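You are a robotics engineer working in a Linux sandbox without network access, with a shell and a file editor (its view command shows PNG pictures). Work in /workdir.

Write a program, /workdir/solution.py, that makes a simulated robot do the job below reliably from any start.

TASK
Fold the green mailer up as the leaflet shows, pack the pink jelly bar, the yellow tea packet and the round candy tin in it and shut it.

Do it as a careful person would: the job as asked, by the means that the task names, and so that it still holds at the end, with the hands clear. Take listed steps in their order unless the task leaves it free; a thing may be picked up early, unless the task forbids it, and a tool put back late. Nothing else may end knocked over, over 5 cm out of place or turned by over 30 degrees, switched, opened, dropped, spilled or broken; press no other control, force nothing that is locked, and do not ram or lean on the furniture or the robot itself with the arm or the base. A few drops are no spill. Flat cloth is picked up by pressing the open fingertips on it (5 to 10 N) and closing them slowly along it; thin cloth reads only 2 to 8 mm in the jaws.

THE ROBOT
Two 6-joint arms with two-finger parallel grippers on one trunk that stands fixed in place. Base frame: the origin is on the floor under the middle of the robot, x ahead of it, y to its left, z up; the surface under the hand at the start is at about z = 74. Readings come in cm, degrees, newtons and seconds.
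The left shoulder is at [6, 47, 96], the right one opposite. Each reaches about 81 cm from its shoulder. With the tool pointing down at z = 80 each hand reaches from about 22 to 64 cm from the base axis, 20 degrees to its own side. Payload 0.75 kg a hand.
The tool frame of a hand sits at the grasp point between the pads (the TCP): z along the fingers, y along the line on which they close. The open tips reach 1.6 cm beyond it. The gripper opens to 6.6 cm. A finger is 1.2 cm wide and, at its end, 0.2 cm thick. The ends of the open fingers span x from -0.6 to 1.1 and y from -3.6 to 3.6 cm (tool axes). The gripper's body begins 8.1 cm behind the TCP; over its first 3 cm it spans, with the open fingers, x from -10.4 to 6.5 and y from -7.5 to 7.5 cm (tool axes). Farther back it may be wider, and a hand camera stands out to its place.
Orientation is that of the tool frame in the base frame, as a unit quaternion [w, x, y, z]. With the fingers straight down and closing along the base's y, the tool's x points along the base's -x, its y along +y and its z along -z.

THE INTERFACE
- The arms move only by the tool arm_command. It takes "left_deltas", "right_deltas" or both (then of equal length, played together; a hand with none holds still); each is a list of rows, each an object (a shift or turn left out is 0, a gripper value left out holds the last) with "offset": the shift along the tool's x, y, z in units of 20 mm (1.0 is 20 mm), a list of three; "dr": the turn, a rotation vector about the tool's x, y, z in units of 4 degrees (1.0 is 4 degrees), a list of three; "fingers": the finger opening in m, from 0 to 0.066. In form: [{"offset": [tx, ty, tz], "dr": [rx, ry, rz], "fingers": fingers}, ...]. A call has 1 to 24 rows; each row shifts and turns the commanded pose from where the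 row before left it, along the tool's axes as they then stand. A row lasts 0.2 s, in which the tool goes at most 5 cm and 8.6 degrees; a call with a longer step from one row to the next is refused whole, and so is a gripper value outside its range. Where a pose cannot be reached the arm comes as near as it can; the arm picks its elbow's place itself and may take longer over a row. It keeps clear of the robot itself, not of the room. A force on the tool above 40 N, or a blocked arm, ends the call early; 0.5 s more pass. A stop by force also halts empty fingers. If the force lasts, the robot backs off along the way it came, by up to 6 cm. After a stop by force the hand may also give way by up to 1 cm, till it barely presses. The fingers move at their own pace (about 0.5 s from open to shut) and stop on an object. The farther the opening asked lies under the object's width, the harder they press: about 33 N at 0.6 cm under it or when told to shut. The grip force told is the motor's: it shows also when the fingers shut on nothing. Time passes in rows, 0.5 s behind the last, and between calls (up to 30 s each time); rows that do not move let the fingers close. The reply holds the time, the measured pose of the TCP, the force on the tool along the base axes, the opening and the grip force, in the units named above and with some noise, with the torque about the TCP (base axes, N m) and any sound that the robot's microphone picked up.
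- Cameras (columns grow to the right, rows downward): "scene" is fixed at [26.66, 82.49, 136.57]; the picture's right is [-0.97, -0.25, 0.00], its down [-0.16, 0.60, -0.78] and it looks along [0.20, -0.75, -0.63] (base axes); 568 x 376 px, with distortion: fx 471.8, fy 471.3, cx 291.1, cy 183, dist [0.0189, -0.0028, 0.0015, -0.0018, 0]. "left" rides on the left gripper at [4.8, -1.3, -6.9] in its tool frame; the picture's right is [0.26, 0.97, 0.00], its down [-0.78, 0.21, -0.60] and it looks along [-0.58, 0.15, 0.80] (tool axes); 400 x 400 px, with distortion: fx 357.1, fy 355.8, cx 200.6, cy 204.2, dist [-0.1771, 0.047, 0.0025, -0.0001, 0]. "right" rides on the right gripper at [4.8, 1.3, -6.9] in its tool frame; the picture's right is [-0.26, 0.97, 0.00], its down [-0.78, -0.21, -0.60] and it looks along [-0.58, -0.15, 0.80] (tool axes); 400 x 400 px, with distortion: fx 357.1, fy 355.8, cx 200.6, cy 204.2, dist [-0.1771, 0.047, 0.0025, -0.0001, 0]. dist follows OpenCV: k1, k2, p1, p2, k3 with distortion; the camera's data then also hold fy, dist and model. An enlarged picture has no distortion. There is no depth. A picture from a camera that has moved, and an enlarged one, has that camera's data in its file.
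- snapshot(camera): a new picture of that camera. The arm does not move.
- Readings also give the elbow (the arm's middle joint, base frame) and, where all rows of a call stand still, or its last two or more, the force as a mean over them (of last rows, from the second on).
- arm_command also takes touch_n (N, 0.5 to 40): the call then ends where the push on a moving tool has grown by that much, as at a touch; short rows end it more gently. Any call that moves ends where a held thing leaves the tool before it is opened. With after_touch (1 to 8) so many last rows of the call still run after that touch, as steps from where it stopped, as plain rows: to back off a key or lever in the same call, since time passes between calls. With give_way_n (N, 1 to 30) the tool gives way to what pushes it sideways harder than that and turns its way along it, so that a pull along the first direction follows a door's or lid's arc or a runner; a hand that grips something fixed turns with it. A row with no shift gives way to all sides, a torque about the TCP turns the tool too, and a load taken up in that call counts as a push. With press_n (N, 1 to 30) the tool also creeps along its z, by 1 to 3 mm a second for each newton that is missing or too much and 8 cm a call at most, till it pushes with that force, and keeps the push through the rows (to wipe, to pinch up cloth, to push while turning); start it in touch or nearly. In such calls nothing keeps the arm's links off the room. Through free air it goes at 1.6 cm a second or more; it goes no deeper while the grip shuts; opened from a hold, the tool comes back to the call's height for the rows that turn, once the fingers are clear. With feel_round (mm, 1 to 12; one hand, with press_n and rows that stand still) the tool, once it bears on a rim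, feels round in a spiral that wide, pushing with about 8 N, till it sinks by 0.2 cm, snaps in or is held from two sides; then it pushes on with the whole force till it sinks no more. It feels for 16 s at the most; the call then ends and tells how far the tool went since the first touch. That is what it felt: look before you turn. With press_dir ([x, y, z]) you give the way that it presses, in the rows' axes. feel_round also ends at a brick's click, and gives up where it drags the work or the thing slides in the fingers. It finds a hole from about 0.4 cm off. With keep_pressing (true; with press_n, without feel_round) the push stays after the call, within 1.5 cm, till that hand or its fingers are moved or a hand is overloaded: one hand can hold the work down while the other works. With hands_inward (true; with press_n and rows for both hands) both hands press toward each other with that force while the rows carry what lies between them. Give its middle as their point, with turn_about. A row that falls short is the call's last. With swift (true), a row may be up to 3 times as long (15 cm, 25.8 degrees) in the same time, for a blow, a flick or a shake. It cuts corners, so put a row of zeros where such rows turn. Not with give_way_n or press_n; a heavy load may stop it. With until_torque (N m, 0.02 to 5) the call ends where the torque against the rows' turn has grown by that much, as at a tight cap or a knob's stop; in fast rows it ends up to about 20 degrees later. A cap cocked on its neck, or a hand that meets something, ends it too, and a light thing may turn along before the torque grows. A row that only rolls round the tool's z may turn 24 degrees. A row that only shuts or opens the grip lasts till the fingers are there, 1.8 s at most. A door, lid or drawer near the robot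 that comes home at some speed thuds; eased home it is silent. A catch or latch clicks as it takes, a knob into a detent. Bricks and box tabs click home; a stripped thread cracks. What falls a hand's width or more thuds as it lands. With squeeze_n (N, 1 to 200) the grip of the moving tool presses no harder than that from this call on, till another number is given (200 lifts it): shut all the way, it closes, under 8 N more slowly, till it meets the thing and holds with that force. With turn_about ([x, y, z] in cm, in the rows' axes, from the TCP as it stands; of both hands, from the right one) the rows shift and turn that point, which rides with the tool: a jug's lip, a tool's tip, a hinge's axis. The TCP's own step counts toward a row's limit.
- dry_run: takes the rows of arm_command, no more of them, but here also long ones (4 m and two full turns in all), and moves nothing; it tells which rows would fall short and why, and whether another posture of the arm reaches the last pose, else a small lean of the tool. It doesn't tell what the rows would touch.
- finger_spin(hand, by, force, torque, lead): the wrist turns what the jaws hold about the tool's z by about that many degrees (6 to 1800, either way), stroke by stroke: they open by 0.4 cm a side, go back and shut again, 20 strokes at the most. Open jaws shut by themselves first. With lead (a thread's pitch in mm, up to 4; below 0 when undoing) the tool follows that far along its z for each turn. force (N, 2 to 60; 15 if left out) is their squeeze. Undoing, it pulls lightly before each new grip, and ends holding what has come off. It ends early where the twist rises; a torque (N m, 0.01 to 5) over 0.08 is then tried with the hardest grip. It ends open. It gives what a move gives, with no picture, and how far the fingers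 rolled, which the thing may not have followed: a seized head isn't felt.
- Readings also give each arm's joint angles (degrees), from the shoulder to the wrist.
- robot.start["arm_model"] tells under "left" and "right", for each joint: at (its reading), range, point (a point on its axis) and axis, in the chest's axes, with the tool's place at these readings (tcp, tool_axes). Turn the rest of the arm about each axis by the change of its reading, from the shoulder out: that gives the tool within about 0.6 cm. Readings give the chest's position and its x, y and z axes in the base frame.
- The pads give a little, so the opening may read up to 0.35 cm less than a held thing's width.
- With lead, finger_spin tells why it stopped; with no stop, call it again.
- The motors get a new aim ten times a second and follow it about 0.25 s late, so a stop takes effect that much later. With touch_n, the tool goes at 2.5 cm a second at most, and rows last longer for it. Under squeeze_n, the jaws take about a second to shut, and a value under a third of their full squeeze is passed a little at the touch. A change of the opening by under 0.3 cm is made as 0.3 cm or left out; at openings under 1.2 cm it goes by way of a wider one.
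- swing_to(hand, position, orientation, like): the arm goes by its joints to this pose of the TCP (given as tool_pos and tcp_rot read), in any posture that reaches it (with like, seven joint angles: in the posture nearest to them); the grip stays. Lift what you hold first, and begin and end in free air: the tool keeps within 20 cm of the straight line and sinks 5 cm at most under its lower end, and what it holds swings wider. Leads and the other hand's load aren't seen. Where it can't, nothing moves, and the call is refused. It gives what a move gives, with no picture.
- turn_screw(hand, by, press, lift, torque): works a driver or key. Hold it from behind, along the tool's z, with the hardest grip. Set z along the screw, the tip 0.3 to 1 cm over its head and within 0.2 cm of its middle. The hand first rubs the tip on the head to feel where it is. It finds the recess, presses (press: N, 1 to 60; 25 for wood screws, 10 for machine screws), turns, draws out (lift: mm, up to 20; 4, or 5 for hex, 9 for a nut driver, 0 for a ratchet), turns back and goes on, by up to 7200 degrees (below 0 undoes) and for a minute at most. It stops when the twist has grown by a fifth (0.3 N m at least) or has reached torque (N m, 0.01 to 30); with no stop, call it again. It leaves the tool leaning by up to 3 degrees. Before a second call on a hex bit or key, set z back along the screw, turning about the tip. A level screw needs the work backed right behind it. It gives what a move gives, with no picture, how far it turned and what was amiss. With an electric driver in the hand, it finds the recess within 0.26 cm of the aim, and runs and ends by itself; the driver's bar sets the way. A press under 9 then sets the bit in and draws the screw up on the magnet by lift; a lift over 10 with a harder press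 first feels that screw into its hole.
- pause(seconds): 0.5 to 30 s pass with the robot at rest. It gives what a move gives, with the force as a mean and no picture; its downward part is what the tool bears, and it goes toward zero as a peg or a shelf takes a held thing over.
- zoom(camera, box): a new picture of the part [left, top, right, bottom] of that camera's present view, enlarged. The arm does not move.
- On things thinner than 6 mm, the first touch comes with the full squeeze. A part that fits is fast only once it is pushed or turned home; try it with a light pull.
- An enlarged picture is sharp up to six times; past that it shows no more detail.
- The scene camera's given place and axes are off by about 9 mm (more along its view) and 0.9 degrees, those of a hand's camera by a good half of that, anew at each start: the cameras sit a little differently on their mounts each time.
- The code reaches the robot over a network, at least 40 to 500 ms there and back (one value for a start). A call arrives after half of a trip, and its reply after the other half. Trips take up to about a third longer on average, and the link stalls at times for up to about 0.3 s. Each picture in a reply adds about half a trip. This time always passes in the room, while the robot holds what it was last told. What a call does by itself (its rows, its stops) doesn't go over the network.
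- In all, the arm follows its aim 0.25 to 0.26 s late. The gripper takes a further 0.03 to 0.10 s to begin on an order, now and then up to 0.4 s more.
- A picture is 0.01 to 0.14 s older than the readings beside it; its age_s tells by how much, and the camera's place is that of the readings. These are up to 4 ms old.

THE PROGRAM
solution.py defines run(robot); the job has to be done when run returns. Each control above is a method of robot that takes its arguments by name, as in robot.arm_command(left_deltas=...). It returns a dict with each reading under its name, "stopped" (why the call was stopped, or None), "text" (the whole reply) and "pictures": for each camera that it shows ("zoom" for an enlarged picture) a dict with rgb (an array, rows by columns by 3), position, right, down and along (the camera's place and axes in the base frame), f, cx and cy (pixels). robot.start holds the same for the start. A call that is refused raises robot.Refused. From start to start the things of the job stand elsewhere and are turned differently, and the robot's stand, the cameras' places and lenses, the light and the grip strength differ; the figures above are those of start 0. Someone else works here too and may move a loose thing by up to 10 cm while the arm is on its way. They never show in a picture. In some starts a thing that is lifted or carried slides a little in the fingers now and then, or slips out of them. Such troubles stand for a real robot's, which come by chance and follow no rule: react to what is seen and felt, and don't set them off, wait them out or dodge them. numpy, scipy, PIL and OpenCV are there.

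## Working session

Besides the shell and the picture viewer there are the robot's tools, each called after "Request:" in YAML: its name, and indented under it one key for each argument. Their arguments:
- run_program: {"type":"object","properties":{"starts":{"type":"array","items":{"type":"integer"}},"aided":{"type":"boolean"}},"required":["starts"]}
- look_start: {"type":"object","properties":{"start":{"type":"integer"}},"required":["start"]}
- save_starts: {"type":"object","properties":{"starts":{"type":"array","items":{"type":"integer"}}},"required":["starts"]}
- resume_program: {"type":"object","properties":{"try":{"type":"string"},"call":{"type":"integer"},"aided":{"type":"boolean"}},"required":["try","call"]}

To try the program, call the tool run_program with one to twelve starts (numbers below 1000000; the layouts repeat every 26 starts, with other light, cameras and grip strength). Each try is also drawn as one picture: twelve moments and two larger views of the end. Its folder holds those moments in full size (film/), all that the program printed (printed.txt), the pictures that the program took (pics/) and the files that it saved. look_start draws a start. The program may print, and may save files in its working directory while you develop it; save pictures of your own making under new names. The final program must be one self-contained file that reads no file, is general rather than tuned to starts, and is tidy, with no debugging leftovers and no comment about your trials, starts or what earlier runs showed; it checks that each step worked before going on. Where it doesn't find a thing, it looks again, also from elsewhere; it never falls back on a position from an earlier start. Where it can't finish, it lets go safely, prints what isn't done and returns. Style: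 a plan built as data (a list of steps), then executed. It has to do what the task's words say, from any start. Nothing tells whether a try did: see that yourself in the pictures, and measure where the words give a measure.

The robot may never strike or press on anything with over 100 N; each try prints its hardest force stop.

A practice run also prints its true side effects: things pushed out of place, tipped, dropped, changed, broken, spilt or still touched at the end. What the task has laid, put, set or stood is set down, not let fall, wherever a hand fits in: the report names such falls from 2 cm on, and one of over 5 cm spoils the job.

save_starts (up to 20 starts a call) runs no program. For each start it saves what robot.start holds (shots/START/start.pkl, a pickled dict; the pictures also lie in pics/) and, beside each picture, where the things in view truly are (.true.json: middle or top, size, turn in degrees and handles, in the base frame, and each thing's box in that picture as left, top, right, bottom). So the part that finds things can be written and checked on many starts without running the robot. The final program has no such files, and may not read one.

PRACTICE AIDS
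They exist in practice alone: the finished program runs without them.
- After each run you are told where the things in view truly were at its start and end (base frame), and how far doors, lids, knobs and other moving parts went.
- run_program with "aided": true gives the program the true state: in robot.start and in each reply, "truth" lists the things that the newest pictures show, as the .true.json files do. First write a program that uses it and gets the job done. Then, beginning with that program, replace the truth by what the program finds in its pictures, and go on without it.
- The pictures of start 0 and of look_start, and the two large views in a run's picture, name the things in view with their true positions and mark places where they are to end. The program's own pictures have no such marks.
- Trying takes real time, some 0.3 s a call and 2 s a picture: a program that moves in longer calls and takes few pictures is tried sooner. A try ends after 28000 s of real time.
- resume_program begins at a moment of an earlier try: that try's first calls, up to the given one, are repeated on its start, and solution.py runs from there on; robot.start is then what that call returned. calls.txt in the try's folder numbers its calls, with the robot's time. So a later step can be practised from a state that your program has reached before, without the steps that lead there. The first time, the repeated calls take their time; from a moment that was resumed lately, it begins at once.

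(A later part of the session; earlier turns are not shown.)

```bash
cd /workdir; cat src/motion.py src/cell.py
```

```text
class Trouble(Exception):
    """A step did not work and cannot be repeated."""


class Stopped(Trouble):
    """A move was cut short."""


def off_body(hand, pose, opening, margin=0.0):
    x, _, z = apply(pose, hand_shape(hand, np.ceil(opening))[2]).T
    return not np.any((x < 17.8 + margin) & (z < 83.8 + margin))


class Arm:
    """Keeps track of one arm's commanded pose and aims past each joint's friction and sag."""

    def __init__(self, hand, start):
        self.hand = hand
        self.kin = Kinematics(hand, start)
        self.trim = np.zeros((2, 6))
        self.way = np.zeros(6)
        self.offset = np.zeros(6)
        self.read(start)
        self.aim = self.pose.copy()
        self.opening = 6.6
        self.goal = None
        self.unsure = True

    def read(self, reply):
        w, x, y, z = reply[self.hand + "_tcp_rot"]
        self.pose = frame(Rotation.from_quat([x, y, z, w]).as_matrix(), reply[self.hand + "_tool_pos"])
        self.q = self.kin.joints(reply[self.hand + "_joint angles"])
        solved = self.kin.solve(self.pose)
        if solved is not None and np.abs(solved - self.q).max() < np.radians(0.4):
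            self.q = (self.q + 2 * solved) / 3
        self.width = reply[self.hand + "_gripper_width"]
        self.force = np.array(reply[self.hand + "_force"])

    def lose(self):
        """After a stop the commanded pose is only roughly known."""
        self.aim, self.goal, self.unsure = self.kin.pose(self.q + self.lead(self.q, 0) / 2), None, True

    @property
    def true(self):
        return self.kin.pose(self.q + self.offset)

    def solve(self, pose):
        q = self.kin.solve(pose)
        return None if q is None else q - self.offset

    def allows(self, q, opening):
        """Whether the robot takes an aim for these true joint angles: in range and clear of its own body."""
        if q is None or np.any(np.abs(np.degrees(q - self.offset))[[1, 3, 4, 5]] > [69, 170, 120, 170]):
            return False
        return off_body(self.hand, self.kin.pose(q - self.offset), opening, 0.6)

    def lead(self, q, way):
        """How far the command must lie ahead of the joints for them to move this way (0: to rest)."""
        reach = np.hypot(*(self.kin.links(q)[1] - self.kin.shoulder)[:2])
        rising = np.radians([0.2, -0.15, 0.12, 0.2, 0.2, 0.2]) + self.trim[0]
        falling = np.radians([-0.18, -0.1 - 0.044 * reach, -0.7, -0.18, -0.33, -0.22]) + self.trim[1]
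        return (rising + falling) / 2 + way * (rising - falling) / 2

    def commands(self, last, path, rest):
        """Commanded poses that make the joints follow a path of joint angles."""
        aims = []
        for q in path:
            step = q - last
            moving = np.abs(step) > np.radians(0.03)
            self.way = np.where(moving, np.sign(step), self.way)
            last = np.where(moving, q, last)
            aims.append(self.kin.pose(q + self.lead(q, self.way)))
        if rest:
            aims += [aims[-1]] * 2 + [self.kin.pose(path[-1] + self.lead(path[-1], 0.4 * self.way))]
        return aims

    def learn(self, start, goal):
        """After a move through free air: take over part of what the joints have missed."""
        for j in np.flatnonzero(np.abs(self.q - start) > np.radians(0.15)):
            miss = np.clip(goal[j] - self.q[j], -0.006, 0.006)
            self.trim[0 if self.way[j] > 0 else 1, j] += 0.3 * miss
        self.trim = np.clip(self.trim, -0.01, 0.01)

    def row(self, aim, opening):
        shift = self.aim[:3, :3].T @ (aim[:3, 3] - self.aim[:3, 3])
        turn = np.degrees(rotvec(self.aim[:3, :3].T @ aim[:3, :3]))
        self.aim = aim
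        return {"offset": (shift / 2).tolist(), "dr": (turn / 4).tolist(), "fingers": float(np.clip(opening, 0, 6.6)) / 100}


class Arms:
    """Plays paths of tool poses, as the motors read them, on one or both arms."""

    def __init__(self, robot):
        self.robot = robot
        self.arm = {hand: Arm(hand, robot.start) for hand in HANDS}
        self.text = ""

    def __getitem__(self, hand):
        return self.arm[hand]

    def take(self, reply):
        for arm in self.arm.values():
            arm.read(reply)
        self.text += reply["text"]
        return reply

    def swing(self, hand, pose):
        """Go by the joints; this also sets the commanded pose to a known value."""
        x, y, z, w = Rotation.from_matrix(pose[:3, :3]).as_quat()
        arm = self.arm[hand]
        like = np.insert(np.degrees(arm.kin.solve(pose)) * arm.kin.sense, 2, 0.0)
        self.take(self.robot.swing_to(hand=hand, position=pose[:3, 3].tolist(), orientation=[w, x, y, z],
                                      like=like.tolist()))
        arm.aim, arm.goal, arm.unsure = pose.copy(), None, False

    def settle(self, hand):
        """In free air: where the hand is not where it was sent, set its commanded pose anew."""
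        arm = self.arm[hand]
        if arm.unsure or arm.goal is not None and np.any(np.array(gap(arm.kin.pose(arm.goal), arm.pose)) > (0.8, 2.5)):
            try:
                self.swing(hand, arm.kin.pose(arm.q + arm.lead(arm.q, 0)))
            except self.robot.Refused:
                arm.unsure = True
            arm.goal = arm.q

    def play(self, paths, openings=None, pushes=None, rest=True, free=False, **options):
        """Each path has one pose a row; openings (cm) are one value or one a row."""
        count = max(len(path) for path in paths.values())
        aims, grips, joints, before = {}, {}, {}, {}
        for hand, path in paths.items():
            arm = self.arm[hand]
            joints[hand] = [arm.solve(pose) for pose in list(path) + [path[-1]] * (count - len(path))]
            if any(q is None for q in joints[hand]):
                raise Trouble(f"the {hand} hand does not reach")
            for k, (point, force) in enumerate((pushes or {}).get(hand, [])):
                if np.any(force):
                    joints[hand][k] = joints[hand][k] + arm.kin.give(joints[hand][k] + arm.offset, point, force)
            joints[hand][len(path):] = [joints[hand][len(path) - 1]] * (count - len(path))
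            before[hand] = arm.q if arm.goal is None else arm.goal
            arm.goal = joints[hand][-1]
            aims[hand] = arm.commands(before[hand], joints[hand], rest)
            grip = list(np.atleast_1d((openings or {}).get(hand, arm.opening)))
            grips[hand] = grip + [grip[-1]] * (len(aims[hand]) - len(grip))
            if not all(off_body(hand, aim, width) for aim, width in zip(aims[hand], grips[hand])):
                arm.goal = None
                raise Trouble(f"the {hand} hand would meet the robot")
            arm.opening = grip[-1]
        rows = {hand: [] for hand in paths}
        for k in range(len(next(iter(aims.values())))):
            starts = {hand: self.arm[hand].aim for hand in paths}
            parts = int(max(max(d / 4.8, a / 8.3) for d, a in (gap(starts[h], aims[h][k]) for h in paths))) + 1
            for part in range(1, parts + 1):
                for hand in paths:
                    rows[hand].append(self.arm[hand].row(blend(starts[hand], aims[hand][k], part / parts), grips[hand][k]))
        total = len(next(iter(rows.values())))
        for chunk in np.array_split(np.arange(total), (total + 23) // 24):
            deltas = {hand + "_deltas": [rows[hand][k] for k in chunk] for hand in paths}
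            reply = self.take(self.robot.arm_command(**deltas, **options))
            if reply["stopped"] or "out of reach" in reply["text"]:
                slipped = "left the tool" in (reply["stopped"] or "")
                for hand in paths if slipped else HANDS:
                    self.arm[hand].lose()
                if slipped:
                    return reply
                raise Stopped(reply["stopped"] or "a hand fell short")
        if free:
            for hand in paths:
                self.arm[hand].learn(before[hand], joints[hand][-1])
        return reply


def line(A, B, step=3.0, turn=7.0):
    """Poses from A (left out) to B, at most step cm and turn degrees apart."""
    distance, angle = gap(A, B)
    count = int(max(distance / step, angle / turn)) + 1
    return [blend(A, B, (k + 1) / count) for k in range(count)]


def tool_axes(roll, lean=(0, 0)):
    """Fingers down with the hand's camera looking along the bearing roll (degrees); lean then moves
    the wrist over by so many degrees toward x and y."""
    return rot(np.radians([-lean[1], lean[0], 0])) @ rz(np.radians(roll)) @ np.diag([-1.0, 1.0, -1.0])


# A key is one pose of a hand in the mailer's frame: the place of a fingertip (finger -1 or 1; 0 is midway between
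# them), the hand's roll and lean, the opening, and the force with which the tip pushes.
POINT, ROLL, LEAN, OPENING, FINGER, PUSH = slice(0, 3), 3, slice(4, 6), 6, 7, slice(8, 11)
OPEN = 6.6


def key(point, roll=0, lean=(0, 0), opening=0, finger=0, push=(0, 0, 0)):
    return np.array([*point, roll, *lean, opening, finger, *push], float)


def moved(k, shift=(0, 0, 0), push=(0, 0, 0), opening=None):
    return key(k[POINT] + shift, k[ROLL], k[LEAN], k[OPENING] if opening is None else opening, k[FINGER], push)


def mirror(k, side):
    return k * [1, side, 1, side, 1, side, 1, side, 1, side, 1]


def key_pose(k):
    R = tool_axes(k[ROLL], k[LEAN])
    return frame(R, k[POINT] - R @ (TIP + [0, k[FINGER] * k[OPENING] / 2, 0]))


def carried(k, T):
    """The key after a rigid motion."""
    axes = T[:3, :3] @ tool_axes(k[ROLL], k[LEAN])
    lean = np.degrees(np.arccos(min(-axes[2, 2], 1))) * unit(1e-9 - axes[:2, 2])
    rest = tool_axes(k[ROLL], lean).T @ axes
    return key(apply(T, k[POINT]), k[ROLL] - np.degrees(np.arctan2(rest[1, 0], rest[0, 0])), lean,
               k[OPENING], k[FINGER], k[PUSH])


def turned(k, point, turn):
    """The key turned about a point by a rotation vector (degrees)."""
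    R = rot(np.radians(turn))
    return carried(k, frame(R, point - R @ point))


def set_on(k, level, force=0):
    """The key raised or lowered till the fingers bear on this level."""
    lowest = apply(key_pose(k), np.vstack(hand_hulls("left", k[OPENING])[:2]))[:, 2].min()
    return moved(k, (0, 0, level - lowest), (0, 0, -force))


def between(a, b, step, turn):
    count = int(max(np.linalg.norm(b[POINT] - a[POINT]) / step, gap(key_pose(a), key_pose(b))[1] / turn,
                    abs(b[ROLL] - a[ROLL]) / turn, abs(b[OPENING] - a[OPENING]) / 1.6,
                    np.abs(b[PUSH] - a[PUSH]).max() / 6)) + 1
    return [a + (b - a) * (k + 1) / count for k in range(count)]


def standing(place):
    """The mailer's frame for a place on the table (x, y, heading)."""
    return frame(rz(np.radians(place[2])), (*place[:2], TABLE_Z))


def side_of(hand):
    return 1 if hand == "left" else -1


def other(hand):
    return HANDS[hand == "left"]


class Cell:
    """Both arms, what is known of the things on the table, and moves among them."""

    HOME = {"left": frame(tool_axes(0), (24, 52, 96)), "right": frame(tool_axes(0), (28, -30, 100))}

    def __init__(self, robot):
        self.robot = robot
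        self.arms = Arms(robot)
        self.box = np.eye(4)
        self.folds = {}
        self.things = {}
        self.keys = {}
        self.load = {}
        self.leaflet_x = 59.0

    def obstacles(self, hand):
        frames = panel_frames(self.folds, self.box)
        arm = self.arms[other(hand)]
        elbow, wrist, pose = arm.kin.links(arm.q + arm.offset)
        forearm = np.linspace(wrist, elbow, 12)[:, None] + 4 * np.vstack([np.eye(3), -np.eye(3)])
        body = apply(pose, hand_shape(arm.hand, round(arm.opening))[2])
        return np.vstack([apply(frames[name], points) for name, points in CARD_POINTS.items()]
                         + [body, forearm.reshape(-1, 3), *self.things.values()])

    def clearance(self, hand, pose, opening, cloud):
        planes, corners, _ = hand_shape(hand, round(2 * max(opening, self.arms[hand].width * (hand in self.load))) / 2)
        if hand in self.load:
            planes, corners = planes + [self.load[hand][0]], np.vstack([corners, self.load[hand][1]])
        local = apply(inverse(pose), cloud)
        local = local[(np.abs(local - [-2.5, 0, -9]) < [13, 11, 14]).all(axis=1)]
        x, _, z = apply(pose, corners).T
        gaps = [3.0, z.min() - TABLE_Z, (self.leaflet_x + 0.3 * (z - TABLE_Z) - x).min()]
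        if len(local):
            gaps += [(local @ part[:, :3].T + part[:, 3]).max(axis=1).min() for part in planes]
        return min(gaps)

    def route(self, hand, goal, opening):
        """Joint paths through free air from where the hand is to a pose: away, across, and in."""
        arm, cloud = self.arms[hand], self.obstacles(hand)
        ends = [arm.q + arm.offset, arm.kin.solve(goal)]
        if not arm.allows(ends[1], opening):
            raise Trouble(f"the {hand} hand does not reach")
        openings = [arm.opening, opening]

        def stretch(a, b):
            fine = [arm.kin.pose(a + (b - a) * t) for t in np.linspace(0, 1, 5)]
            count = int(4 * max(max(d / 3.8, t / 7.6) for d, t in map(gap, fine, fine[1:]))) + 1
            return list(np.linspace(a, b, count + 1)[1:])

        def free(a, b, widths, margins):
            count = 2 * len(stretch(a, b))
            for t in np.random.default_rng(0).permutation(count) + 1:
                q = a + (b - a) * t / count
                margin = margins[0] + (margins[1] - margins[0]) * t / count
                if any(not arm.allows(q, w) or self.clearance(hand, arm.kin.pose(q), w, cloud) < margin for w in widths):
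                    return False
            return True

        gates = []
        for q, width in zip(ends, openings):
            pose = arm.kin.pose(q)
            near = min(self.clearance(hand, pose, width, cloud) - 0.3, 1.2)
            inward = unit((arm.kin.shoulder - pose[:3, 3]) * [1, 1, 0])
            shifts = [UP * up - pose[:3, 2] * back + inward * pull
                      for up, back, pull in product((0, 2.5, 6, 11, 17), (0, 3, 8), (0, 6))]
            tries = [(np.linalg.norm(s), arm.kin.solve(frame(pose[:3, :3], pose[:3, 3] + s))) for s in shifts]
            gates.append([(cost, gate) for cost, gate in tries
                          if arm.allows(gate, width) and free(q, gate, [width], (min(near, 0.3), 1.2))])
        pairs = sorted(product(*gates), key=lambda pair: pair[0][0] + pair[1][0])
        for middle in ([], [arm.kin.solve(self.HOME[hand])]):
            for (_, first), (_, last) in pairs:
                stops = [first, *middle, last]
                if all(free(a, b, set(openings), (1.2, 1.2)) for a, b in zip(stops, stops[1:])):
                    away = stretch(ends[0], first) if first is not ends[0] else []
                    across = sum((stretch(a, b) for a, b in zip(stops, stops[1:])), [])
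                    path = away + across + stretch(last, ends[1])
                    return [arm.kin.pose(q) for q in path], [openings[0]] * len(away) + [opening]
        raise Trouble(f"the {hand} hand finds no free way")

    def reach(self, hand, pose, opening):
        self.arms.settle(hand)
        path, openings = self.route(hand, pose, opening)
        self.arms.play({hand: path}, {hand: openings}, free=True)

    def travel(self, hand, k):
        self.reach(hand, self.box @ key_pose(k), k[OPENING])
        self.keys[hand] = k

    def park(self, hand, opening=OPEN):
        self.reach(hand, self.HOME[hand], opening)

    def follow(self, hand, keys, step=1.5, turn=7.5, grip=None, rest=False, **options):
        """Move from the hand's last key through these, pushing as they say."""
        rows = []
        for k in keys:
            rows += between(self.keys[hand], k, step, turn)
            self.keys[hand] = k
        self.arms.play({hand: [self.box @ key_pose(k) for k in rows]},
                       {hand: [k[OPENING] for k in rows] if grip is None else grip},
                       {hand: [(apply(self.box, k[POINT]), self.box[:3, :3] @ k[PUSH]) for k in rows]}, rest, **options)

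    def regrip(self, hand):
        """Note where a gripping hand truly is on the mailer."""
        k = self.keys[hand]
        self.keys[hand] = carried(k, inverse(self.box) @ self.arms[hand].true @ inverse(key_pose(k)))
        return self.keys[hand]

    def play(self, moves):
        for hand, keys, options in moves:
            if options is None:
                self.travel(hand, keys[0])
            else:
                self.follow(hand, keys, **options)

    def room(self, moves, places, detail=False):
        """For each place of the mailer (x, y, heading), the least room (cm) that these moves would have."""
        boxes = np.array([standing(place) for place in places])

        def placed(points):
            x, y = (boxes[:, :2, :2] @ points[:, :2].T + places[:, :2, None]).transpose(1, 0, 2)
            return x, y, points[:, 2] + TABLE_Z

        def off_board(x, y, z):
            u, v = (np.abs(row[0] * x + row[1] * y + row[3]) for row in inverse(self.board)[:2])
            return np.minimum(np.maximum(np.maximum(u - 6, v - 12.5), z - TABLE_Z - 1),
                              np.maximum(np.maximum(u - 4, v - 11), z - TABLE_Z - 2.8)).min(axis=1)

        frames = panel_frames(self.folds)
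        x, y, z = placed(np.vstack([apply(frames[name], np.insert(PANELS[name][3], 2, 0, axis=1)) for name in NAMES]))
        rooms = {'card-body': np.maximum(x - 17.5, z - 84).min(axis=1), 'card-leaflet': (self.leaflet_x + 0.3 * (z - TABLE_Z) - x).min(axis=1) + 1,
                 'card-board': off_board(x, y, z) - 0.5, 'edge': places[:, 0] - self.table_x - 3}
        for hand in HANDS:
            arm = self.arms[hand]
            keys = []
            for mover, stops, options in moves:
                for k in stops if mover == hand else ():
                    keys += [k] if options is None or not keys else between(keys[-1], k, 6, 15)
            keys = np.array(keys)
            if not len(keys):
                continue
            poses = np.array([key_pose(k) for k in keys])
            q, spare = arm.kin.solve_all(boxes[:, None] @ poses)
            q = np.degrees(q - arm.offset)
            rooms[hand + '-reach'] = np.minimum((spare - 1) / 1.5, (68.5 - q[..., 1]) / 2).min(axis=1)
            rooms[hand + '-roll'] = (170 - np.abs(q[..., [3, 5]]).max(axis=(1, 2))) / 5
            rooms[hand + '-pitch'] = np.minimum(q[..., 4] - 8, 120 - q[..., 4]).min(axis=1) / 3
            points = np.vstack([apply(pose, hand_shape(hand, round(k[OPENING]))[1]) for pose, k in zip(poses, keys)])
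            x, y, z = placed(points[points[:, 2] < 14])
            rooms[hand + '-body'] = np.maximum(x - 18.4, z - 84.4).min(axis=1)
            rooms[hand + '-leaflet'] = (self.leaflet_x + 0.3 * (z - TABLE_Z) - x).min(axis=1)
            rooms[hand + '-board'] = off_board(x, y, z)
            pressing = keys[keys[:, PUSH][:, 2] < 0]
            if len(pressing):
                rooms[hand + '-edge'] = placed(pressing[:, POINT])[0].min(axis=1) - self.table_x + 1
        return rooms if detail else np.min(list(rooms.values()), axis=0)

    def place(self):
        return np.array([*self.box[:2, 3], np.degrees(np.arctan2(self.box[1, 0], self.box[0, 0]))])

    def slide(self, place):
        """Press the flat blank with a fingertip of each hand and draw it to a place."""
        start = self.place()
        places = np.linspace(start, place, int(np.linalg.norm((place - start) / [1.2, 1.2, 4])) + 2)
        for step in places[1:-1]:
            x = apply(standing((0, 0, step[2])), np.vstack(list(CARD_POINTS.values())))[:, 0]
            step[0] = min(max(step[0], 17.5 - x.min()), self.leaflet_x + 0.3 - x.max())
        paths = {}
        for hand, side, lean in (("left", 1, 10), ("right", -1, 30)):
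            arm = self.arms[hand]
            for x, y in ((0, 11), (3, 11), (8, 10), (0, 17), (15, 6)):
                k = set_on(key((0, 0, 0), 0, (5, side * lean)), CARD)
                points = np.array([apply(standing(step), (x, side * y, 0)) for step in places])
                points += 0.03 * (points - points[0])
                poses = [frame(p=point) @ key_pose(k) for point in points]
                if points[:, 0].min() > self.table_x + 1.5 and all(arm.allows(arm.kin.solve(pose), 0) for pose in poses):
                    paths[hand] = poses, points
                    break
            else:
                raise Trouble(f"the {hand} hand finds no place to draw the mailer by")
        for hand, (poses, _) in paths.items():
            self.reach(hand, frame(p=2 * UP) @ poses[0], 0)
        hands = list(paths)

        def go(rows, forces):
            self.arms.play(rows, None, {hand: [(apply(pose, TIP), force) for pose, force in zip(rows[hand], forces[hand])]
                                        for hand in hands}, rest=False)

        go({hand: [frame(p=UP) @ paths[hand][0][0]] + [paths[hand][0][0]] * 4 for hand in hands},
           {hand: np.outer((0, 0, 5, 9, 9), -UP) for hand in hands})
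        rows = {hand: paths[hand][0][1:] for hand in hands}
        pulls = {hand: [4 * unit(step + 1e-6) - 9 * UP for step in np.diff(paths[hand][1], axis=0)] for hand in hands}
        for _ in range(3):
            go(rows, pulls)
            misses = {hand: (apply(paths[hand][0][-1], TIP) - apply(self.arms[hand].true, TIP)) * [1, 1, 0] for hand in hands}
            if max(map(np.linalg.norm, misses.values())) < 0.4:
                break
            rows = {hand: [frame(p=misses[hand]) @ rows[hand][-1]] * 3 for hand in hands}
            pulls = {hand: pulls[hand][-1:] * 3 for hand in hands}
        go({hand: [frame(p=up * UP) @ self.arms[hand].true for up in (0, 0, 1, 2)] for hand in hands},
           {hand: np.outer((6, 0, 0, 0), -UP) for hand in hands})
        self.box = standing(place)

    def drag(self, hand, place, followed=False):
        """Draw the mailer to a place with the hand that grips it; the other hand may keep its place on it."""
        start = self.place()
        places = np.linspace(start, place, int(np.linalg.norm((place - start) / [1.5, 1.5, 5])) + 2)
        self.arms.play({h: [standing(step) @ key_pose(moved(self.keys[h], 0.3 * UP)) for step in places]
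                        + [standing(place) @ key_pose(self.keys[h])] for h in (HANDS if followed else [hand])})
        self.box = standing(place)

    def spot(self, moves, enough=3.0):
        """A place near the mailer's present one where these moves have room."""
        here = self.place()
        places = np.array(list(product(np.arange(26, 49, 2.0), np.arange(0, 30, 3.0), range(-50, 51, 10))))
        for fine in (False, True):
            places = np.vstack([here, places])
            effort = np.linalg.norm((places - here) / [1, 1, 4], axis=1)
            worth = np.minimum(self.room(moves, places), enough) - 0.03 * effort
            best = places[np.argsort(-worth)[:4]]
            places = (best[:, None] + list(product((-1, 0, 1), (-1.5, 0, 1.5), (-5, 0, 5)))).reshape(-1, 3)
        return best[0]

    def bring(self, hand, moves, followed=False):
        """With the hand that grips it, bring the mailer to where these moves have room."""
        place = self.spot([to(h, self.keys[h]) for h in (HANDS if followed else [hand])] + moves)
        if np.any(place != self.place()):
            self.drag(hand, place, followed)
        self.look()
```

```bash
cd /workdir; cat src/ops.py src/dev.py
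```

```text
# A move is (hand, keys, options). With options None the hand travels through free air to its one key.
def cos(a):
    return np.cos(np.radians(a))


def sin(a):
    return np.sin(np.radians(a))


def to(hand, k):
    return hand, [k], None


def along(hand, keys, **options):
    return hand, list(keys), options


def holding(hand, k, force, moves):
    """These moves, while a fingertip presses the card down."""
    k = set_on(k, k[POINT][2] + CARD, force)
    return [to(hand, moved(k, 2 * UP)), along(hand, [moved(k), k], step=0.8, rest=True), *moves,
            along(hand, [moved(k), moved(k, 2.2 * UP)], step=1.0)]


def on_wall(end, radius, angle, y, off=0.0):
    """A point by the front (end -1) or back (end 1) wall, off cm outside its plane."""
    return end * (5.15 + radius * cos(angle) + off * sin(angle)), y, CARD / 2 + radius * sin(angle) - off * cos(angle)


def front_grip(hand, y=4.5, lean=35, wall=98):
    return turned(mirror(key((-5.15, y, 2.8), -90, (0, lean)), side_of(hand)), (-5.15, 0, CARD / 2), (0, wall - 90, 0))


def back_grip(hand, wall):
    return turned(mirror(key((5.15, 6.7, 2.9), -90, (0, 55)), side_of(hand)), (5.15, 0, CARD / 2), (0, 90 - wall, 0))


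def drawn_back(k, distance, opening):
    return moved(k, -distance * key_pose(k)[:3, 2], opening=opening)


def pinch(hand, k):
    return [to(hand, moved(k, (-0.5, 0, 4.5), opening=4.5)),
            along(hand, [moved(k, (-0.8, 0, 0), opening=4.5), moved(k, opening=2), k, k, k], rest=True)]


def let_go(hand, k):
    return [along(hand, [k, moved(k, (-0.4, 0, 0), opening=4.5), moved(k, (-0.5, 0, 4.5), opening=4.5)])]


def lid_key(a, y=4.8, radius=11.8):
    return key(on_wall(1, radius, a, y), max(18 - a * 1.05, -92), (-15 + min(a, 60) * 0.25, 53 + min(a, 40) * 0.35), OPEN, 1)


def under_lid(grip):
    at = lid_key
    raised = turned(turned(grip, (25.9, 0, 0), (0, 9, 0)), (25.9, -6, 0), (4, 0, 0))
    return [to('left', moved(at(0, 14), 1.5 * UP)), along('right', [raised]),
            along('left', [at(1.5, 14), at(1.5, 9), at(2)]), along('right', [grip])]


def raise_back():
    at = lid_key
    return [along('left', [at(a) for a in (8, 18, 32, 48)], step=2), along('left', [at(a) for a in (63, 75, 88)], step=2),
            along('left', [at(a, 4) for a in (75, 55, 38)] + [at(36, 15)], step=3)]


def crease_back(rest):
    def at(a, y=3.8):
        return lid_key(a, y, 12.8)

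    return [to('left', at(rest - 14, 15)), along('left', [at(rest - 14), at(rest + 5)], step=2),
            along('left', [at(a) for a in (60, 75, 90, 105, 120)], step=2), along('left', [at(a) for a in (132, 140)], step=2),
            along('left', [at(147)], step=2),
            along('left', [at(a) for a in (125, 105, 85, 66)] + [at(66, 15)], step=3)]


HOLD_BACK = key((-1, -2.5, 0), 180, (-12, -38))
HOLD_STRIP = key((0, -15.5, 0), 90, (0, -42), OPEN)


def fold_in(hand, place, start, spare):
    """Sweep a panel inward with one finger, and squeeze it against the panel that it hangs on till the fingers are
    spare cm apart. place(angle, depth, reach, opening) gives the key for a fingertip so far from their crease."""
    def at(angle, radius, behind=None):
        depth = radius * sin(angle) - 0.2 * cos(angle)
        return place(angle, depth, radius * cos(angle) + 0.6 * sin(angle), 0 if behind is None else depth + 0.15 + behind)

    shut = place(180, spare / 2 + 0.2, -2.8, spare)
    return [to(hand, at(start - 28, 5.4)),
            along(hand, [at(a, 3.4) for a in np.linspace(start - 24, 68, 5)], step=1.2),
            along(hand, [at(72, 3.3, 1.2), at(100, 3.2, 0.9), at(125, 3.1, 0.5)], step=1.2),
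            along(hand, [at(150, 2.9, 0.1)] + [shut] * 4, step=1.2),
            along(hand, [at(140, 3.0, 0.8), at(100, 3.3, 1.2), at(65, 5.3, 1.2)], step=2)]


def from_side(hand, end, hinge, heights, leans, pivot, tilt):
    """For fold_in on an upright crease of a panel that stands at the front (end -1) or back (end 1),
    tilted outward about a pivot this high."""
    def place(angle, depth, reach, opening):
        height, lean = (np.interp(angle, (70, 165), ends) for ends in (heights, leans))
        k = key((end * (5.15 - depth), hinge + reach, height), -90, (0, lean), opening, -end)
        return mirror(turned(k, (end * 5.15, 0, pivot), (0, end * tilt, 0)), side_of(hand))

    return place


def fold_ear(hand, end, wall, start=0):
    return fold_in(hand, from_side(hand, end, 8.0, (1.8, 2.8), (42, 57), CARD / 2, 90 - wall), start, 0.85)


def fold_wing(hand, lid, start=42):
    return fold_in(hand, from_side(hand, 1, 7.2, (10.6, 11.3), (62, 70), 5.95, -lid), start, 0)


def bend_wing(hand, lid, start=0, most=88):
    def at(angle, opening=0, away=0):
        k = drawn_back(key((5.15, 7.2 + 2.9, 5.95 + 5.9), -90, (0, 46)), away, opening)
        k = turned(turned(k, (5.15, 7.2, 0), (0, 0, angle)), (5.15, 0, 5.95), (0, -lid, 0))
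        return mirror(k, side_of(hand))

    back = 0.56 * most - 6
    return [to(hand, at(start, 5, 4.5)), along(hand, [at(start, 5), at(start, 2), at(start), at(start)], rest=True),
            along(hand, [at(a) for a in np.linspace(start, most, 8)[1:]]),
            along(hand, [at(a) for a in np.linspace(most, back, 4)[1:]] + [at(back, 3), at(back, 3, 4.5)], step=2)]


def rock(hand, grip, side, top=55):
    def at(angle):
        return turned(moved(grip, -0.2 * UP * (angle > 0)), (0, side * 8.33, 0), (-side * angle, 0, 0))

    return [along(hand, [at(a) for a in np.linspace(0, top, 7)[1:]], step=2), along(hand, [at(a) for a in np.linspace(top, 0, 5)[1:]], step=3)]


def strip_key(hand, y, z, lean, roll, opening=0, push=0):
    """The inner finger's tip by a side wall."""
    return mirror(key((-0.6, y, z), roll, (-4 - (roll + 174) / 15, lean), opening, 1, (0, 0, -push)), side_of(hand))


def astride(hand, y, z, outer_z, outer_y=8.45, push=0):
    lean = np.degrees(np.arctan2(z - outer_z, outer_y - y))
    return strip_key(hand, y, z, lean, -172 + 0.6 * lean, np.hypot(z - outer_z, outer_y - y), push)


def raise_strip(hand):
    def at(angle, radius, lean):
        return strip_key(hand, 8.33 + radius * cos(angle), 0.15 + radius * sin(angle), lean, -174 + 1.8 * lean)

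    return [to(hand, at(7, 14, 40)),
            along(hand, [at(8, 10.5, 40), at(25, 10, 42), at(45, 9.8, 40), at(65, 9.6, 35), at(85, 9.6, 28)], step=2)]


def roll_strip(hand):
    def at(angle, radius, lean, opening=0):
        return strip_key(hand, 8.0 + radius * cos(angle), 5.95 + radius * sin(angle), lean, -174 + 1.8 * lean, opening)

    return [along(hand, [at(110, 3.8, 24), at(135, 4.0, 15, 3), astride(hand, 4.2, 7.8, 7.0, 10.7),
                         astride(hand, 3.7, 6.4, 5.0, 9.9), astride(hand, 3.6, 5.8, 4.7, 8.6)], step=1.2),
            along(hand, [astride(hand, 3.7, 4.8, 4.1), astride(hand, 4.0, 3.6, 3.3), astride(hand, 4.5, 2.5, 2.5),
                         astride(hand, 5.2, 1.5, 1.7)], step=0.8)]


def close_strip(hand):
    return [along(hand, [astride(hand, 6.0, 1.7, 1.9), astride(hand, 6.8, 2.1, 2.2, 8.4), astride(hand, 7.5, 2.6, 2.6, 8.2),
                         astride(hand, 7.5, 2.8, 2.8, 8.2)], step=0.6)]


def seat_tab(hand, opening=0.8):
    def at(z, push):
        return astride(hand, 7.9 - opening / 2, z, z, 7.9 + opening / 2, push)

    return [along(hand, [at(3.4, 0)] * 2), along(hand, [at(2.2, 8), at(1.4, 10)], step=0.4)]


def leave_strip(hand):
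    return [along(hand, [astride(hand, 6.4, 2.6, 2.6, 9.6), astride(hand, 6.4, 8, 8, 9.6)], step=2)]


def on_lid(angle, s, y, off=0.0):
    """A point s cm from the lid's crease and off cm outside its plane; the lid stands upright at angle 0."""
    return 5.15 - s * sin(angle) + off * cos(angle), y, 5.95 + s * cos(angle) + off * sin(angle)


def open_lid(hand, start=0, end=-50):
    def at(angle, off=-0.4):
        return mirror(key(on_lid(angle, 8, 4.5, off), -130, (-30 - 0.3 * angle, 42)), side_of(hand))

    return [to(hand, at(start, -2.5)), along(hand, [at(a) for a in np.linspace(start, end, 5)], step=2),
            along(hand, [at(end / 2), at(0, -1)], step=3)]


def on_flap(lid, flap, d, y, off=0.0):
    x, _, z = on_lid(lid, 9.85, y)
    return x - d * sin(lid + flap) + off * cos(lid + flap), y, z + d * cos(lid + flap) + off * sin(lid + flap)


def fold_flap(hand, lid, most=112):
    def at(angle, y=4.2, opening=0):
        k = key((5.15, y, 5.95 + 9.85 + 2.8), 90, (0, 82), opening)
        k = turned(turned(k, (5.15, 0, 5.95 + 9.85), (0, -angle, 0)), (5.15, 0, 5.95), (0, -lid, 0))
        return mirror(k, side_of(hand))

    back = 0.56 * most - 6
    return [to(hand, at(0, 9.5, 5)), along(hand, [at(0, opening=5), at(0, opening=2), at(0), at(0)], rest=True),
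            along(hand, [at(a) for a in np.linspace(0, most, 9)[1:]]),
            along(hand, [at(a) for a in np.linspace(most, back, 4)[1:]] + [at(back, opening=3), at(back, 9.5, 3)], step=2)]


def side_grip(hand):
    return mirror(key((-0.8, 8.0, 4.0), 180, (-38, 0)), side_of(hand))


def take_side(hand):
    k = side_grip(hand)
    return [to(hand, drawn_back(k, 5.5, 3.8)), along(hand, [moved(k, opening=3.8), moved(k, opening=2), k, k], rest=True)]


def leave_side(hand, k):
    return [along(hand, [k, moved(k, opening=3), drawn_back(k, 5.5, 3)])]


def lid_grip(hand, lid, flap, d=3.2, s=6.6, off=0.15):
    """One fingertip on the flap, d cm from their crease, and the other on the lid."""
    front, back = np.array(on_flap(lid, flap, d, 0.5, off)), np.array(on_lid(lid, s, 0.5, off))
    x, _, z = back - front
    k = key(back, -90, (0, 20), np.hypot(x, z), 1)
    return mirror(turned(k, back, (0, -np.degrees(np.arctan2(z, x)), 0)), side_of(hand))


def tip_lid(hand, lid, flap, most=124):
    def at(*place):
        return lid_grip(hand, *place)

    return [to(hand, at(lid, flap, 3.0, 8.0, 1.3)),
            along(hand, [at(lid, flap, 3.2, 7.8), at(lid + 14, flap + 8, 3.2, 7.4), at(14, 85, 3.2, 6.8)], step=1.0),
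            along(hand, [at(20, 105), at(24, most), at(25, most)], step=1.0)]


def shut_lid(hand, most=124):
    def at(*place):
        return lid_grip(hand, *place)

    return [along(hand, [at(a, most) for a in (34, 42, 50)], step=1.0), along(hand, [at(58, most), at(66, most)], step=0.8)]


def press_lid(hand):
    def at(angle, s, pitch, opening, off=0.15, push=0):
        point = on_lid(angle, s, 0.5, off)
        return mirror(turned(key(point, -90, (0, 20), opening, 1, (0, 0, -push)), point, (0, -pitch, 0)), side_of(hand))

    return [along(hand, [at(69, 6.6, 24, 3.9), at(72, 6.8, 8, 5)], step=0.8),
            along(hand, [at(80, 7, -4, 5.5), at(90, 7, -8, 5.5, push=4), at(93, 7, -8, 5.5, push=8)], step=0.6),
            along(hand, [at(90, 7, -8, 5.5), at(90, 7, -8, 5.5, 4)], step=0.8)]


def item_key(x, y, z, opening):
    return key((x, y, z + 0.4), 180, (-22, 0), opening)


def put_in(size, y, level):
    """Lower a held thing into the mailer, slide it up to the back wall and let go."""
    def at(x, z, opening=0):
        return item_key(x, y, level + z, opening)

    x, wide = min(4.2 - size[0] / 2, 1.0), size[1] + 0.6
    last = x + (1.1 if size[0] > 7 else 0)
    return [to('right', at(x, 8.5 - level)), along('right', [at(x, 3), at(x, 0.6), at(last, 0.4), at(last, -0.1)], step=1.2, rest=True),
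            along('right', [at(last, -0.1, wide)], grip=wide), along('right', [at(x, 8.5 - level, wide)], step=2.5, squeeze_n=200)]


import pickle, sys
LOG = []
LOCAL = False


class Spy:
    """Development only: records every call."""
    def __init__(self, robot):
        self.r = robot
        self.start = robot.start
        self.Refused = robot.Refused
        self.last = robot.start
        self.n = 0

    def __getattr__(self, name):
        def call(**kw):
            r = getattr(self.r, name)(**kw)
            self.n += 1
            if name != 'dry_run': self.last = {**self.last, **r}
            if LOCAL: return r
            if name == 'snapshot':
                with open('shots.pkl', 'ab') as f: pickle.dump((self.n, kw['camera'], {**self.last, 'pictures': r['pictures']}), f)
            with open('text.txt', 'a') as f: print('---', self.n, name, {k: (len(v) if k.endswith('deltas') else v) for k, v in kw.items()}, r.get('stopped'), '\n' + r['text'], file=f)
            return r
        return call


def truth_box(truth):
    th = {t['name']: t for t in truth}
    m = th['green mailer']
    a = np.radians(m['yaw'] + 90)
    return frame(rz(a), [m['centre'][0], m['centre'][1], TABLE_Z])


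def angles(truth):
    found = {t['name'][13:]: t['now'] for t in truth if 'now' in t}
    th = {t['name'][13:]: t for t in truth if 'pivot' in t}
    m = [t for t in truth if t['name'] == 'green mailer']
    if m and m[0]['tilt'] < 2:
        B = inverse(truth_box(truth))
        for wall, e, kids in (('back wall', 1, ('lid', 'left back ear', 'right back ear')), ('front wall', -1, ('left front ear', 'right front ear'))):
            P = [apply(B, th[k]['pivot']) for k in kids if k in th]
            if wall not in found and P:
                found[wall] = float(np.mean([np.degrees(np.arctan2(p[2] - 0.15, e * p[0] - 5.15)) for p in P]))
    return found


def say(*a):
    with open('log.txt', 'a') as f:
        print(*a, file=f)


def fine_box(truth):
    P = []; Q = []
    ref = {'back wall': (5.15, 0), 'front wall': (-5.15, 0)}
    for n, s in (('left', 1), ('right', -1)):
        ref.update({n + ' outer wall': (0, s * 8.33)})
    for t in truth:
        if t['name'][13:] in ref: P.append(ref[t['name'][13:]]); Q.append(t['pivot'][:2])
    if len(P) < 3:
        return truth_box(truth)
    P = np.array(P); Q = np.array(Q); p = P - P.mean(0); q = Q - Q.mean(0)
    a = np.arctan2((p[:, 0] * q[:, 1] - p[:, 1] * q[:, 0]).sum(), (p * q).sum())
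    return frame(rz(a), [*(Q.mean(0) - rz(a)[:2, :2] @ P.mean(0)), 74])


def brief(truth):
    m = [t for t in truth if t['name'] == 'green mailer']
    s = ' '.join(''.join(w[0] for w in k.split()) + f'={v:.0f}' for k, v in sorted(angles(truth).items()) if abs(v) >= 1)
    return (f"{m[0]['centre']} {m[0]['yaw']} t{m[0]['tilt']} " if m else '') + s


def zoom_at(robot, cam, p, size):
    d = np.array(p) - cam['position']; z = d @ cam['along']
    u = cam['cx'] + cam['f'] * d @ cam['right'] / z; v = cam['cy'] + cam['f'] * d @ cam['down'] / z
    w = size / 2 * cam['f'] / z
    return robot.zoom(camera='scene', box=[int(max(u - w, 0)), int(max(v - w * .66, 0)), int(min(u + w, 568)), int(min(v + w * .66, 376))])


TRUTHNAME = {'front wall': 'front', 'back wall': 'back', 'lid': 'lid', 'flap': 'flap', 'tuck flap': 'flap'}
for s_ in ('left', 'right'):
    TRUTHNAME.update({s_ + ' front ear': s_ + ' front ear', s_ + ' back ear': s_ + ' back ear', s_ + ' lid wing': s_ + ' wing', s_ + ' outer wall': s_ + ' outer', s_ + ' wall top': s_ + ' top', s_ + ' inner wall': s_ + ' inner'})


class Lab(Cell):
    """Development only: uses the true state, logs, and saves its state for resuming."""
    OFFSETS = {6: ([-0.2, -0.6, 0.6, 0.3, -0.2, 1.9], [-0.1, -0.3, 0.4, 1, -0.6, 2.3]),
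               1: ([-0.2, 0.8, -1.1, 0.7, 1.4, -2.0], [-1.6, -0.3, 0.1, 4.8, 0.4, 2.4])}

    def __init__(self, robot, start, resume=None):
        np.set_printoptions(precision=2, suppress=True, linewidth=200)
        super().__init__(Spy(robot)); A = self.arms
        self.states = {}
        self.board, self.table_x, self.leaflet_x = frame(rz(np.radians(-78)), (38.3, -24, 74)), 20, 59
        if resume and not LOCAL:
            self.states = pickle.load(open(f'/workdir/runs/{resume[0]}/state.pkl', 'rb'))
            self.cam, self.box, arms, self.keys, *rest = self.states[resume[1]]
            if rest: self.folds = rest[0]
            self.robot.n = resume[1]
            for h in HANDS:
                A[h].aim, A[h].way, A[h].trim, A[h].opening, A[h].offset, A[h].goal = arms[h]
        else:
            self.cam = {k: v for k, v in robot.start['pictures']['scene'].items() if k != 'rgb'}
            if LOCAL: start = None
            for h, o in zip(HANDS, self.OFFSETS.get(start, ([0] * 6, [0] * 6))): A[h].offset = np.radians(o)
            for h in HANDS: A.swing(h, frame(A[h].pose[:3, :3], A[h].pose[:3, 3] + [0, 0, 1.0]))
            self.look()

    def save(self):
        A = self.arms
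        if LOCAL: return
        self.states[self.robot.n] = (self.cam, self.box, {h: (A[h].aim.copy(), A[h].way.copy(), A[h].trim.copy(), A[h].opening, A[h].offset, A[h].goal) for h in HANDS}, dict(self.keys), dict(self.folds))
        pickle.dump(self.states, open('state.pkl', 'wb'))

    def look(self):
        t = self.robot.last['truth']
        self.box = fine_box(t); self.folds.update({TRUTHNAME[k]: v for k, v in angles(t).items()})

    def log(self, h, tag=''):
        r = self.robot.last; self.folds.update({TRUTHNAME[k]: v for k, v in angles(r['truth']).items()}); self.save()
        w = self.arms[h].width / 2; T = inverse(self.box) @ self.arms[h].true; f = self.keys[h][FINGER] if h in self.keys else 0
        say(self.robot.n, r['time'], tag, h[0], apply(T, TIP + [0, f * w, 0]), f'w{2*w:.2f}/{r[h + "_gripper_force"]:.0f}', np.round(self.box[:3, :3].T @ self.arms[h].force).astype(int), brief(r['truth']), r.get('touch', ''), 'CLICK' if 'click' in r['text'] else '')
        if LOCAL: self.robot.r.snap(f'{self.robot.n} {tag}')

    def zoom(self, p=(0, 0, 3), size=35):
        r = zoom_at(self.robot, self.cam, apply(self.box, p), size); self.save()
        return r

    def follow(self, hand, keys, *a, **kw):
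        tag = sys._getframe(1).f_code.co_name
        try: super().follow(hand, keys, *a, **kw)
        except Stopped as e: self.log(hand, 'STOP ' + str(e)); say(self.robot.last['text'][-400:]); raise
        self.log(hand, tag)

    def travel(self, hand, k):
        super().travel(hand, k); self.log(hand, 'to')

    def park(self, hand, *a):
        super().park(hand, *a); self.log(hand, 'park')

    def slide(self, place):
        say('slide', self.place(), '->', place); super().slide(np.array(place, float)); self.log('left', 'slid')

    def drag(self, hand, place, *a):
        super().drag(hand, np.array(place, float), *a); self.log(hand, 'dragged')

    def spot(self, moves, *a):
        p = super().spot(moves, *a)
        say('spot', p, {n: round(float(v[0]), 1) for n, v in self.room(moves, p[None], True).items() if v[0] < 2.5})
        return p

    def pack(self, name, y, z):
        """Aided."""
        if not LOCAL: self.robot.snapshot(camera='scene')
        t = [t for t in self.robot.last['truth'] if t['name'] == name][0]
        size = {'p': (8, 3.4, 1.8), 'y': (6.6, 4.4, 1.8), 'r': (5, 5, 1.8)}[name[0]]; hand = 'right'; arm = self.arms[hand]
        w = min(size[1] + 2.2, 6.6); cloud = self.obstacles(hand); options = []
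        grasp = key_pose(item_key(0, 0, 0, 0))
        for flip in (0, 180):
            G = frame(rz(np.radians(t['yaw'] + flip)), (*t['centre'][:2], t['centre'][2] - 0.9)) @ grasp
            q = arm.kin.solve(G)
            if arm.allows(q, 6.6): options.append((self.clearance(hand, G, w, cloud) + 0.1 * G[1, 2], G))
        G = max(options, key=lambda o: o[0])[1]
        self.reach(hand, frame(p=3.5 * UP) @ G, w)
        self.arms.play({hand: line(frame(p=3.5 * UP) @ G, G, 1.2)}, {hand: w}); self.log(hand, 'at item')
        self.arms.play({hand: [G] * 2}, {hand: 0}, rest=False, squeeze_n=4); self.log(hand, 'gripped')
        for _ in range(3):
            if arm.width < size[1] + 0.1: break
            self.arms.take(self.robot.pause(seconds=1)); self.log(hand, 'waited')
        self.arms.play({hand: line(G, frame(p=2.5 * UP) @ G, 1.3)}, rest=False); self.log(hand, 'lifted')
        body = apply(inverse(grasp), cuboid(*np.outer(size[:2], (-0.5, 0.5)), (0, size[2])))
        self.load[hand] = hull_planes(body), body
        self.play(put_in(size, y, z)); self.load.clear()
        if not LOCAL: self.robot.snapshot(camera='scene')
        self.look()
        say([(t['name'], apply(inverse(self.box), t['centre']), t['yaw'] - self.place()[2]) for t in self.robot.last['truth'] if 'mailer' not in t['name'] and 'yaw' in t and 'board' not in t['name']])
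```

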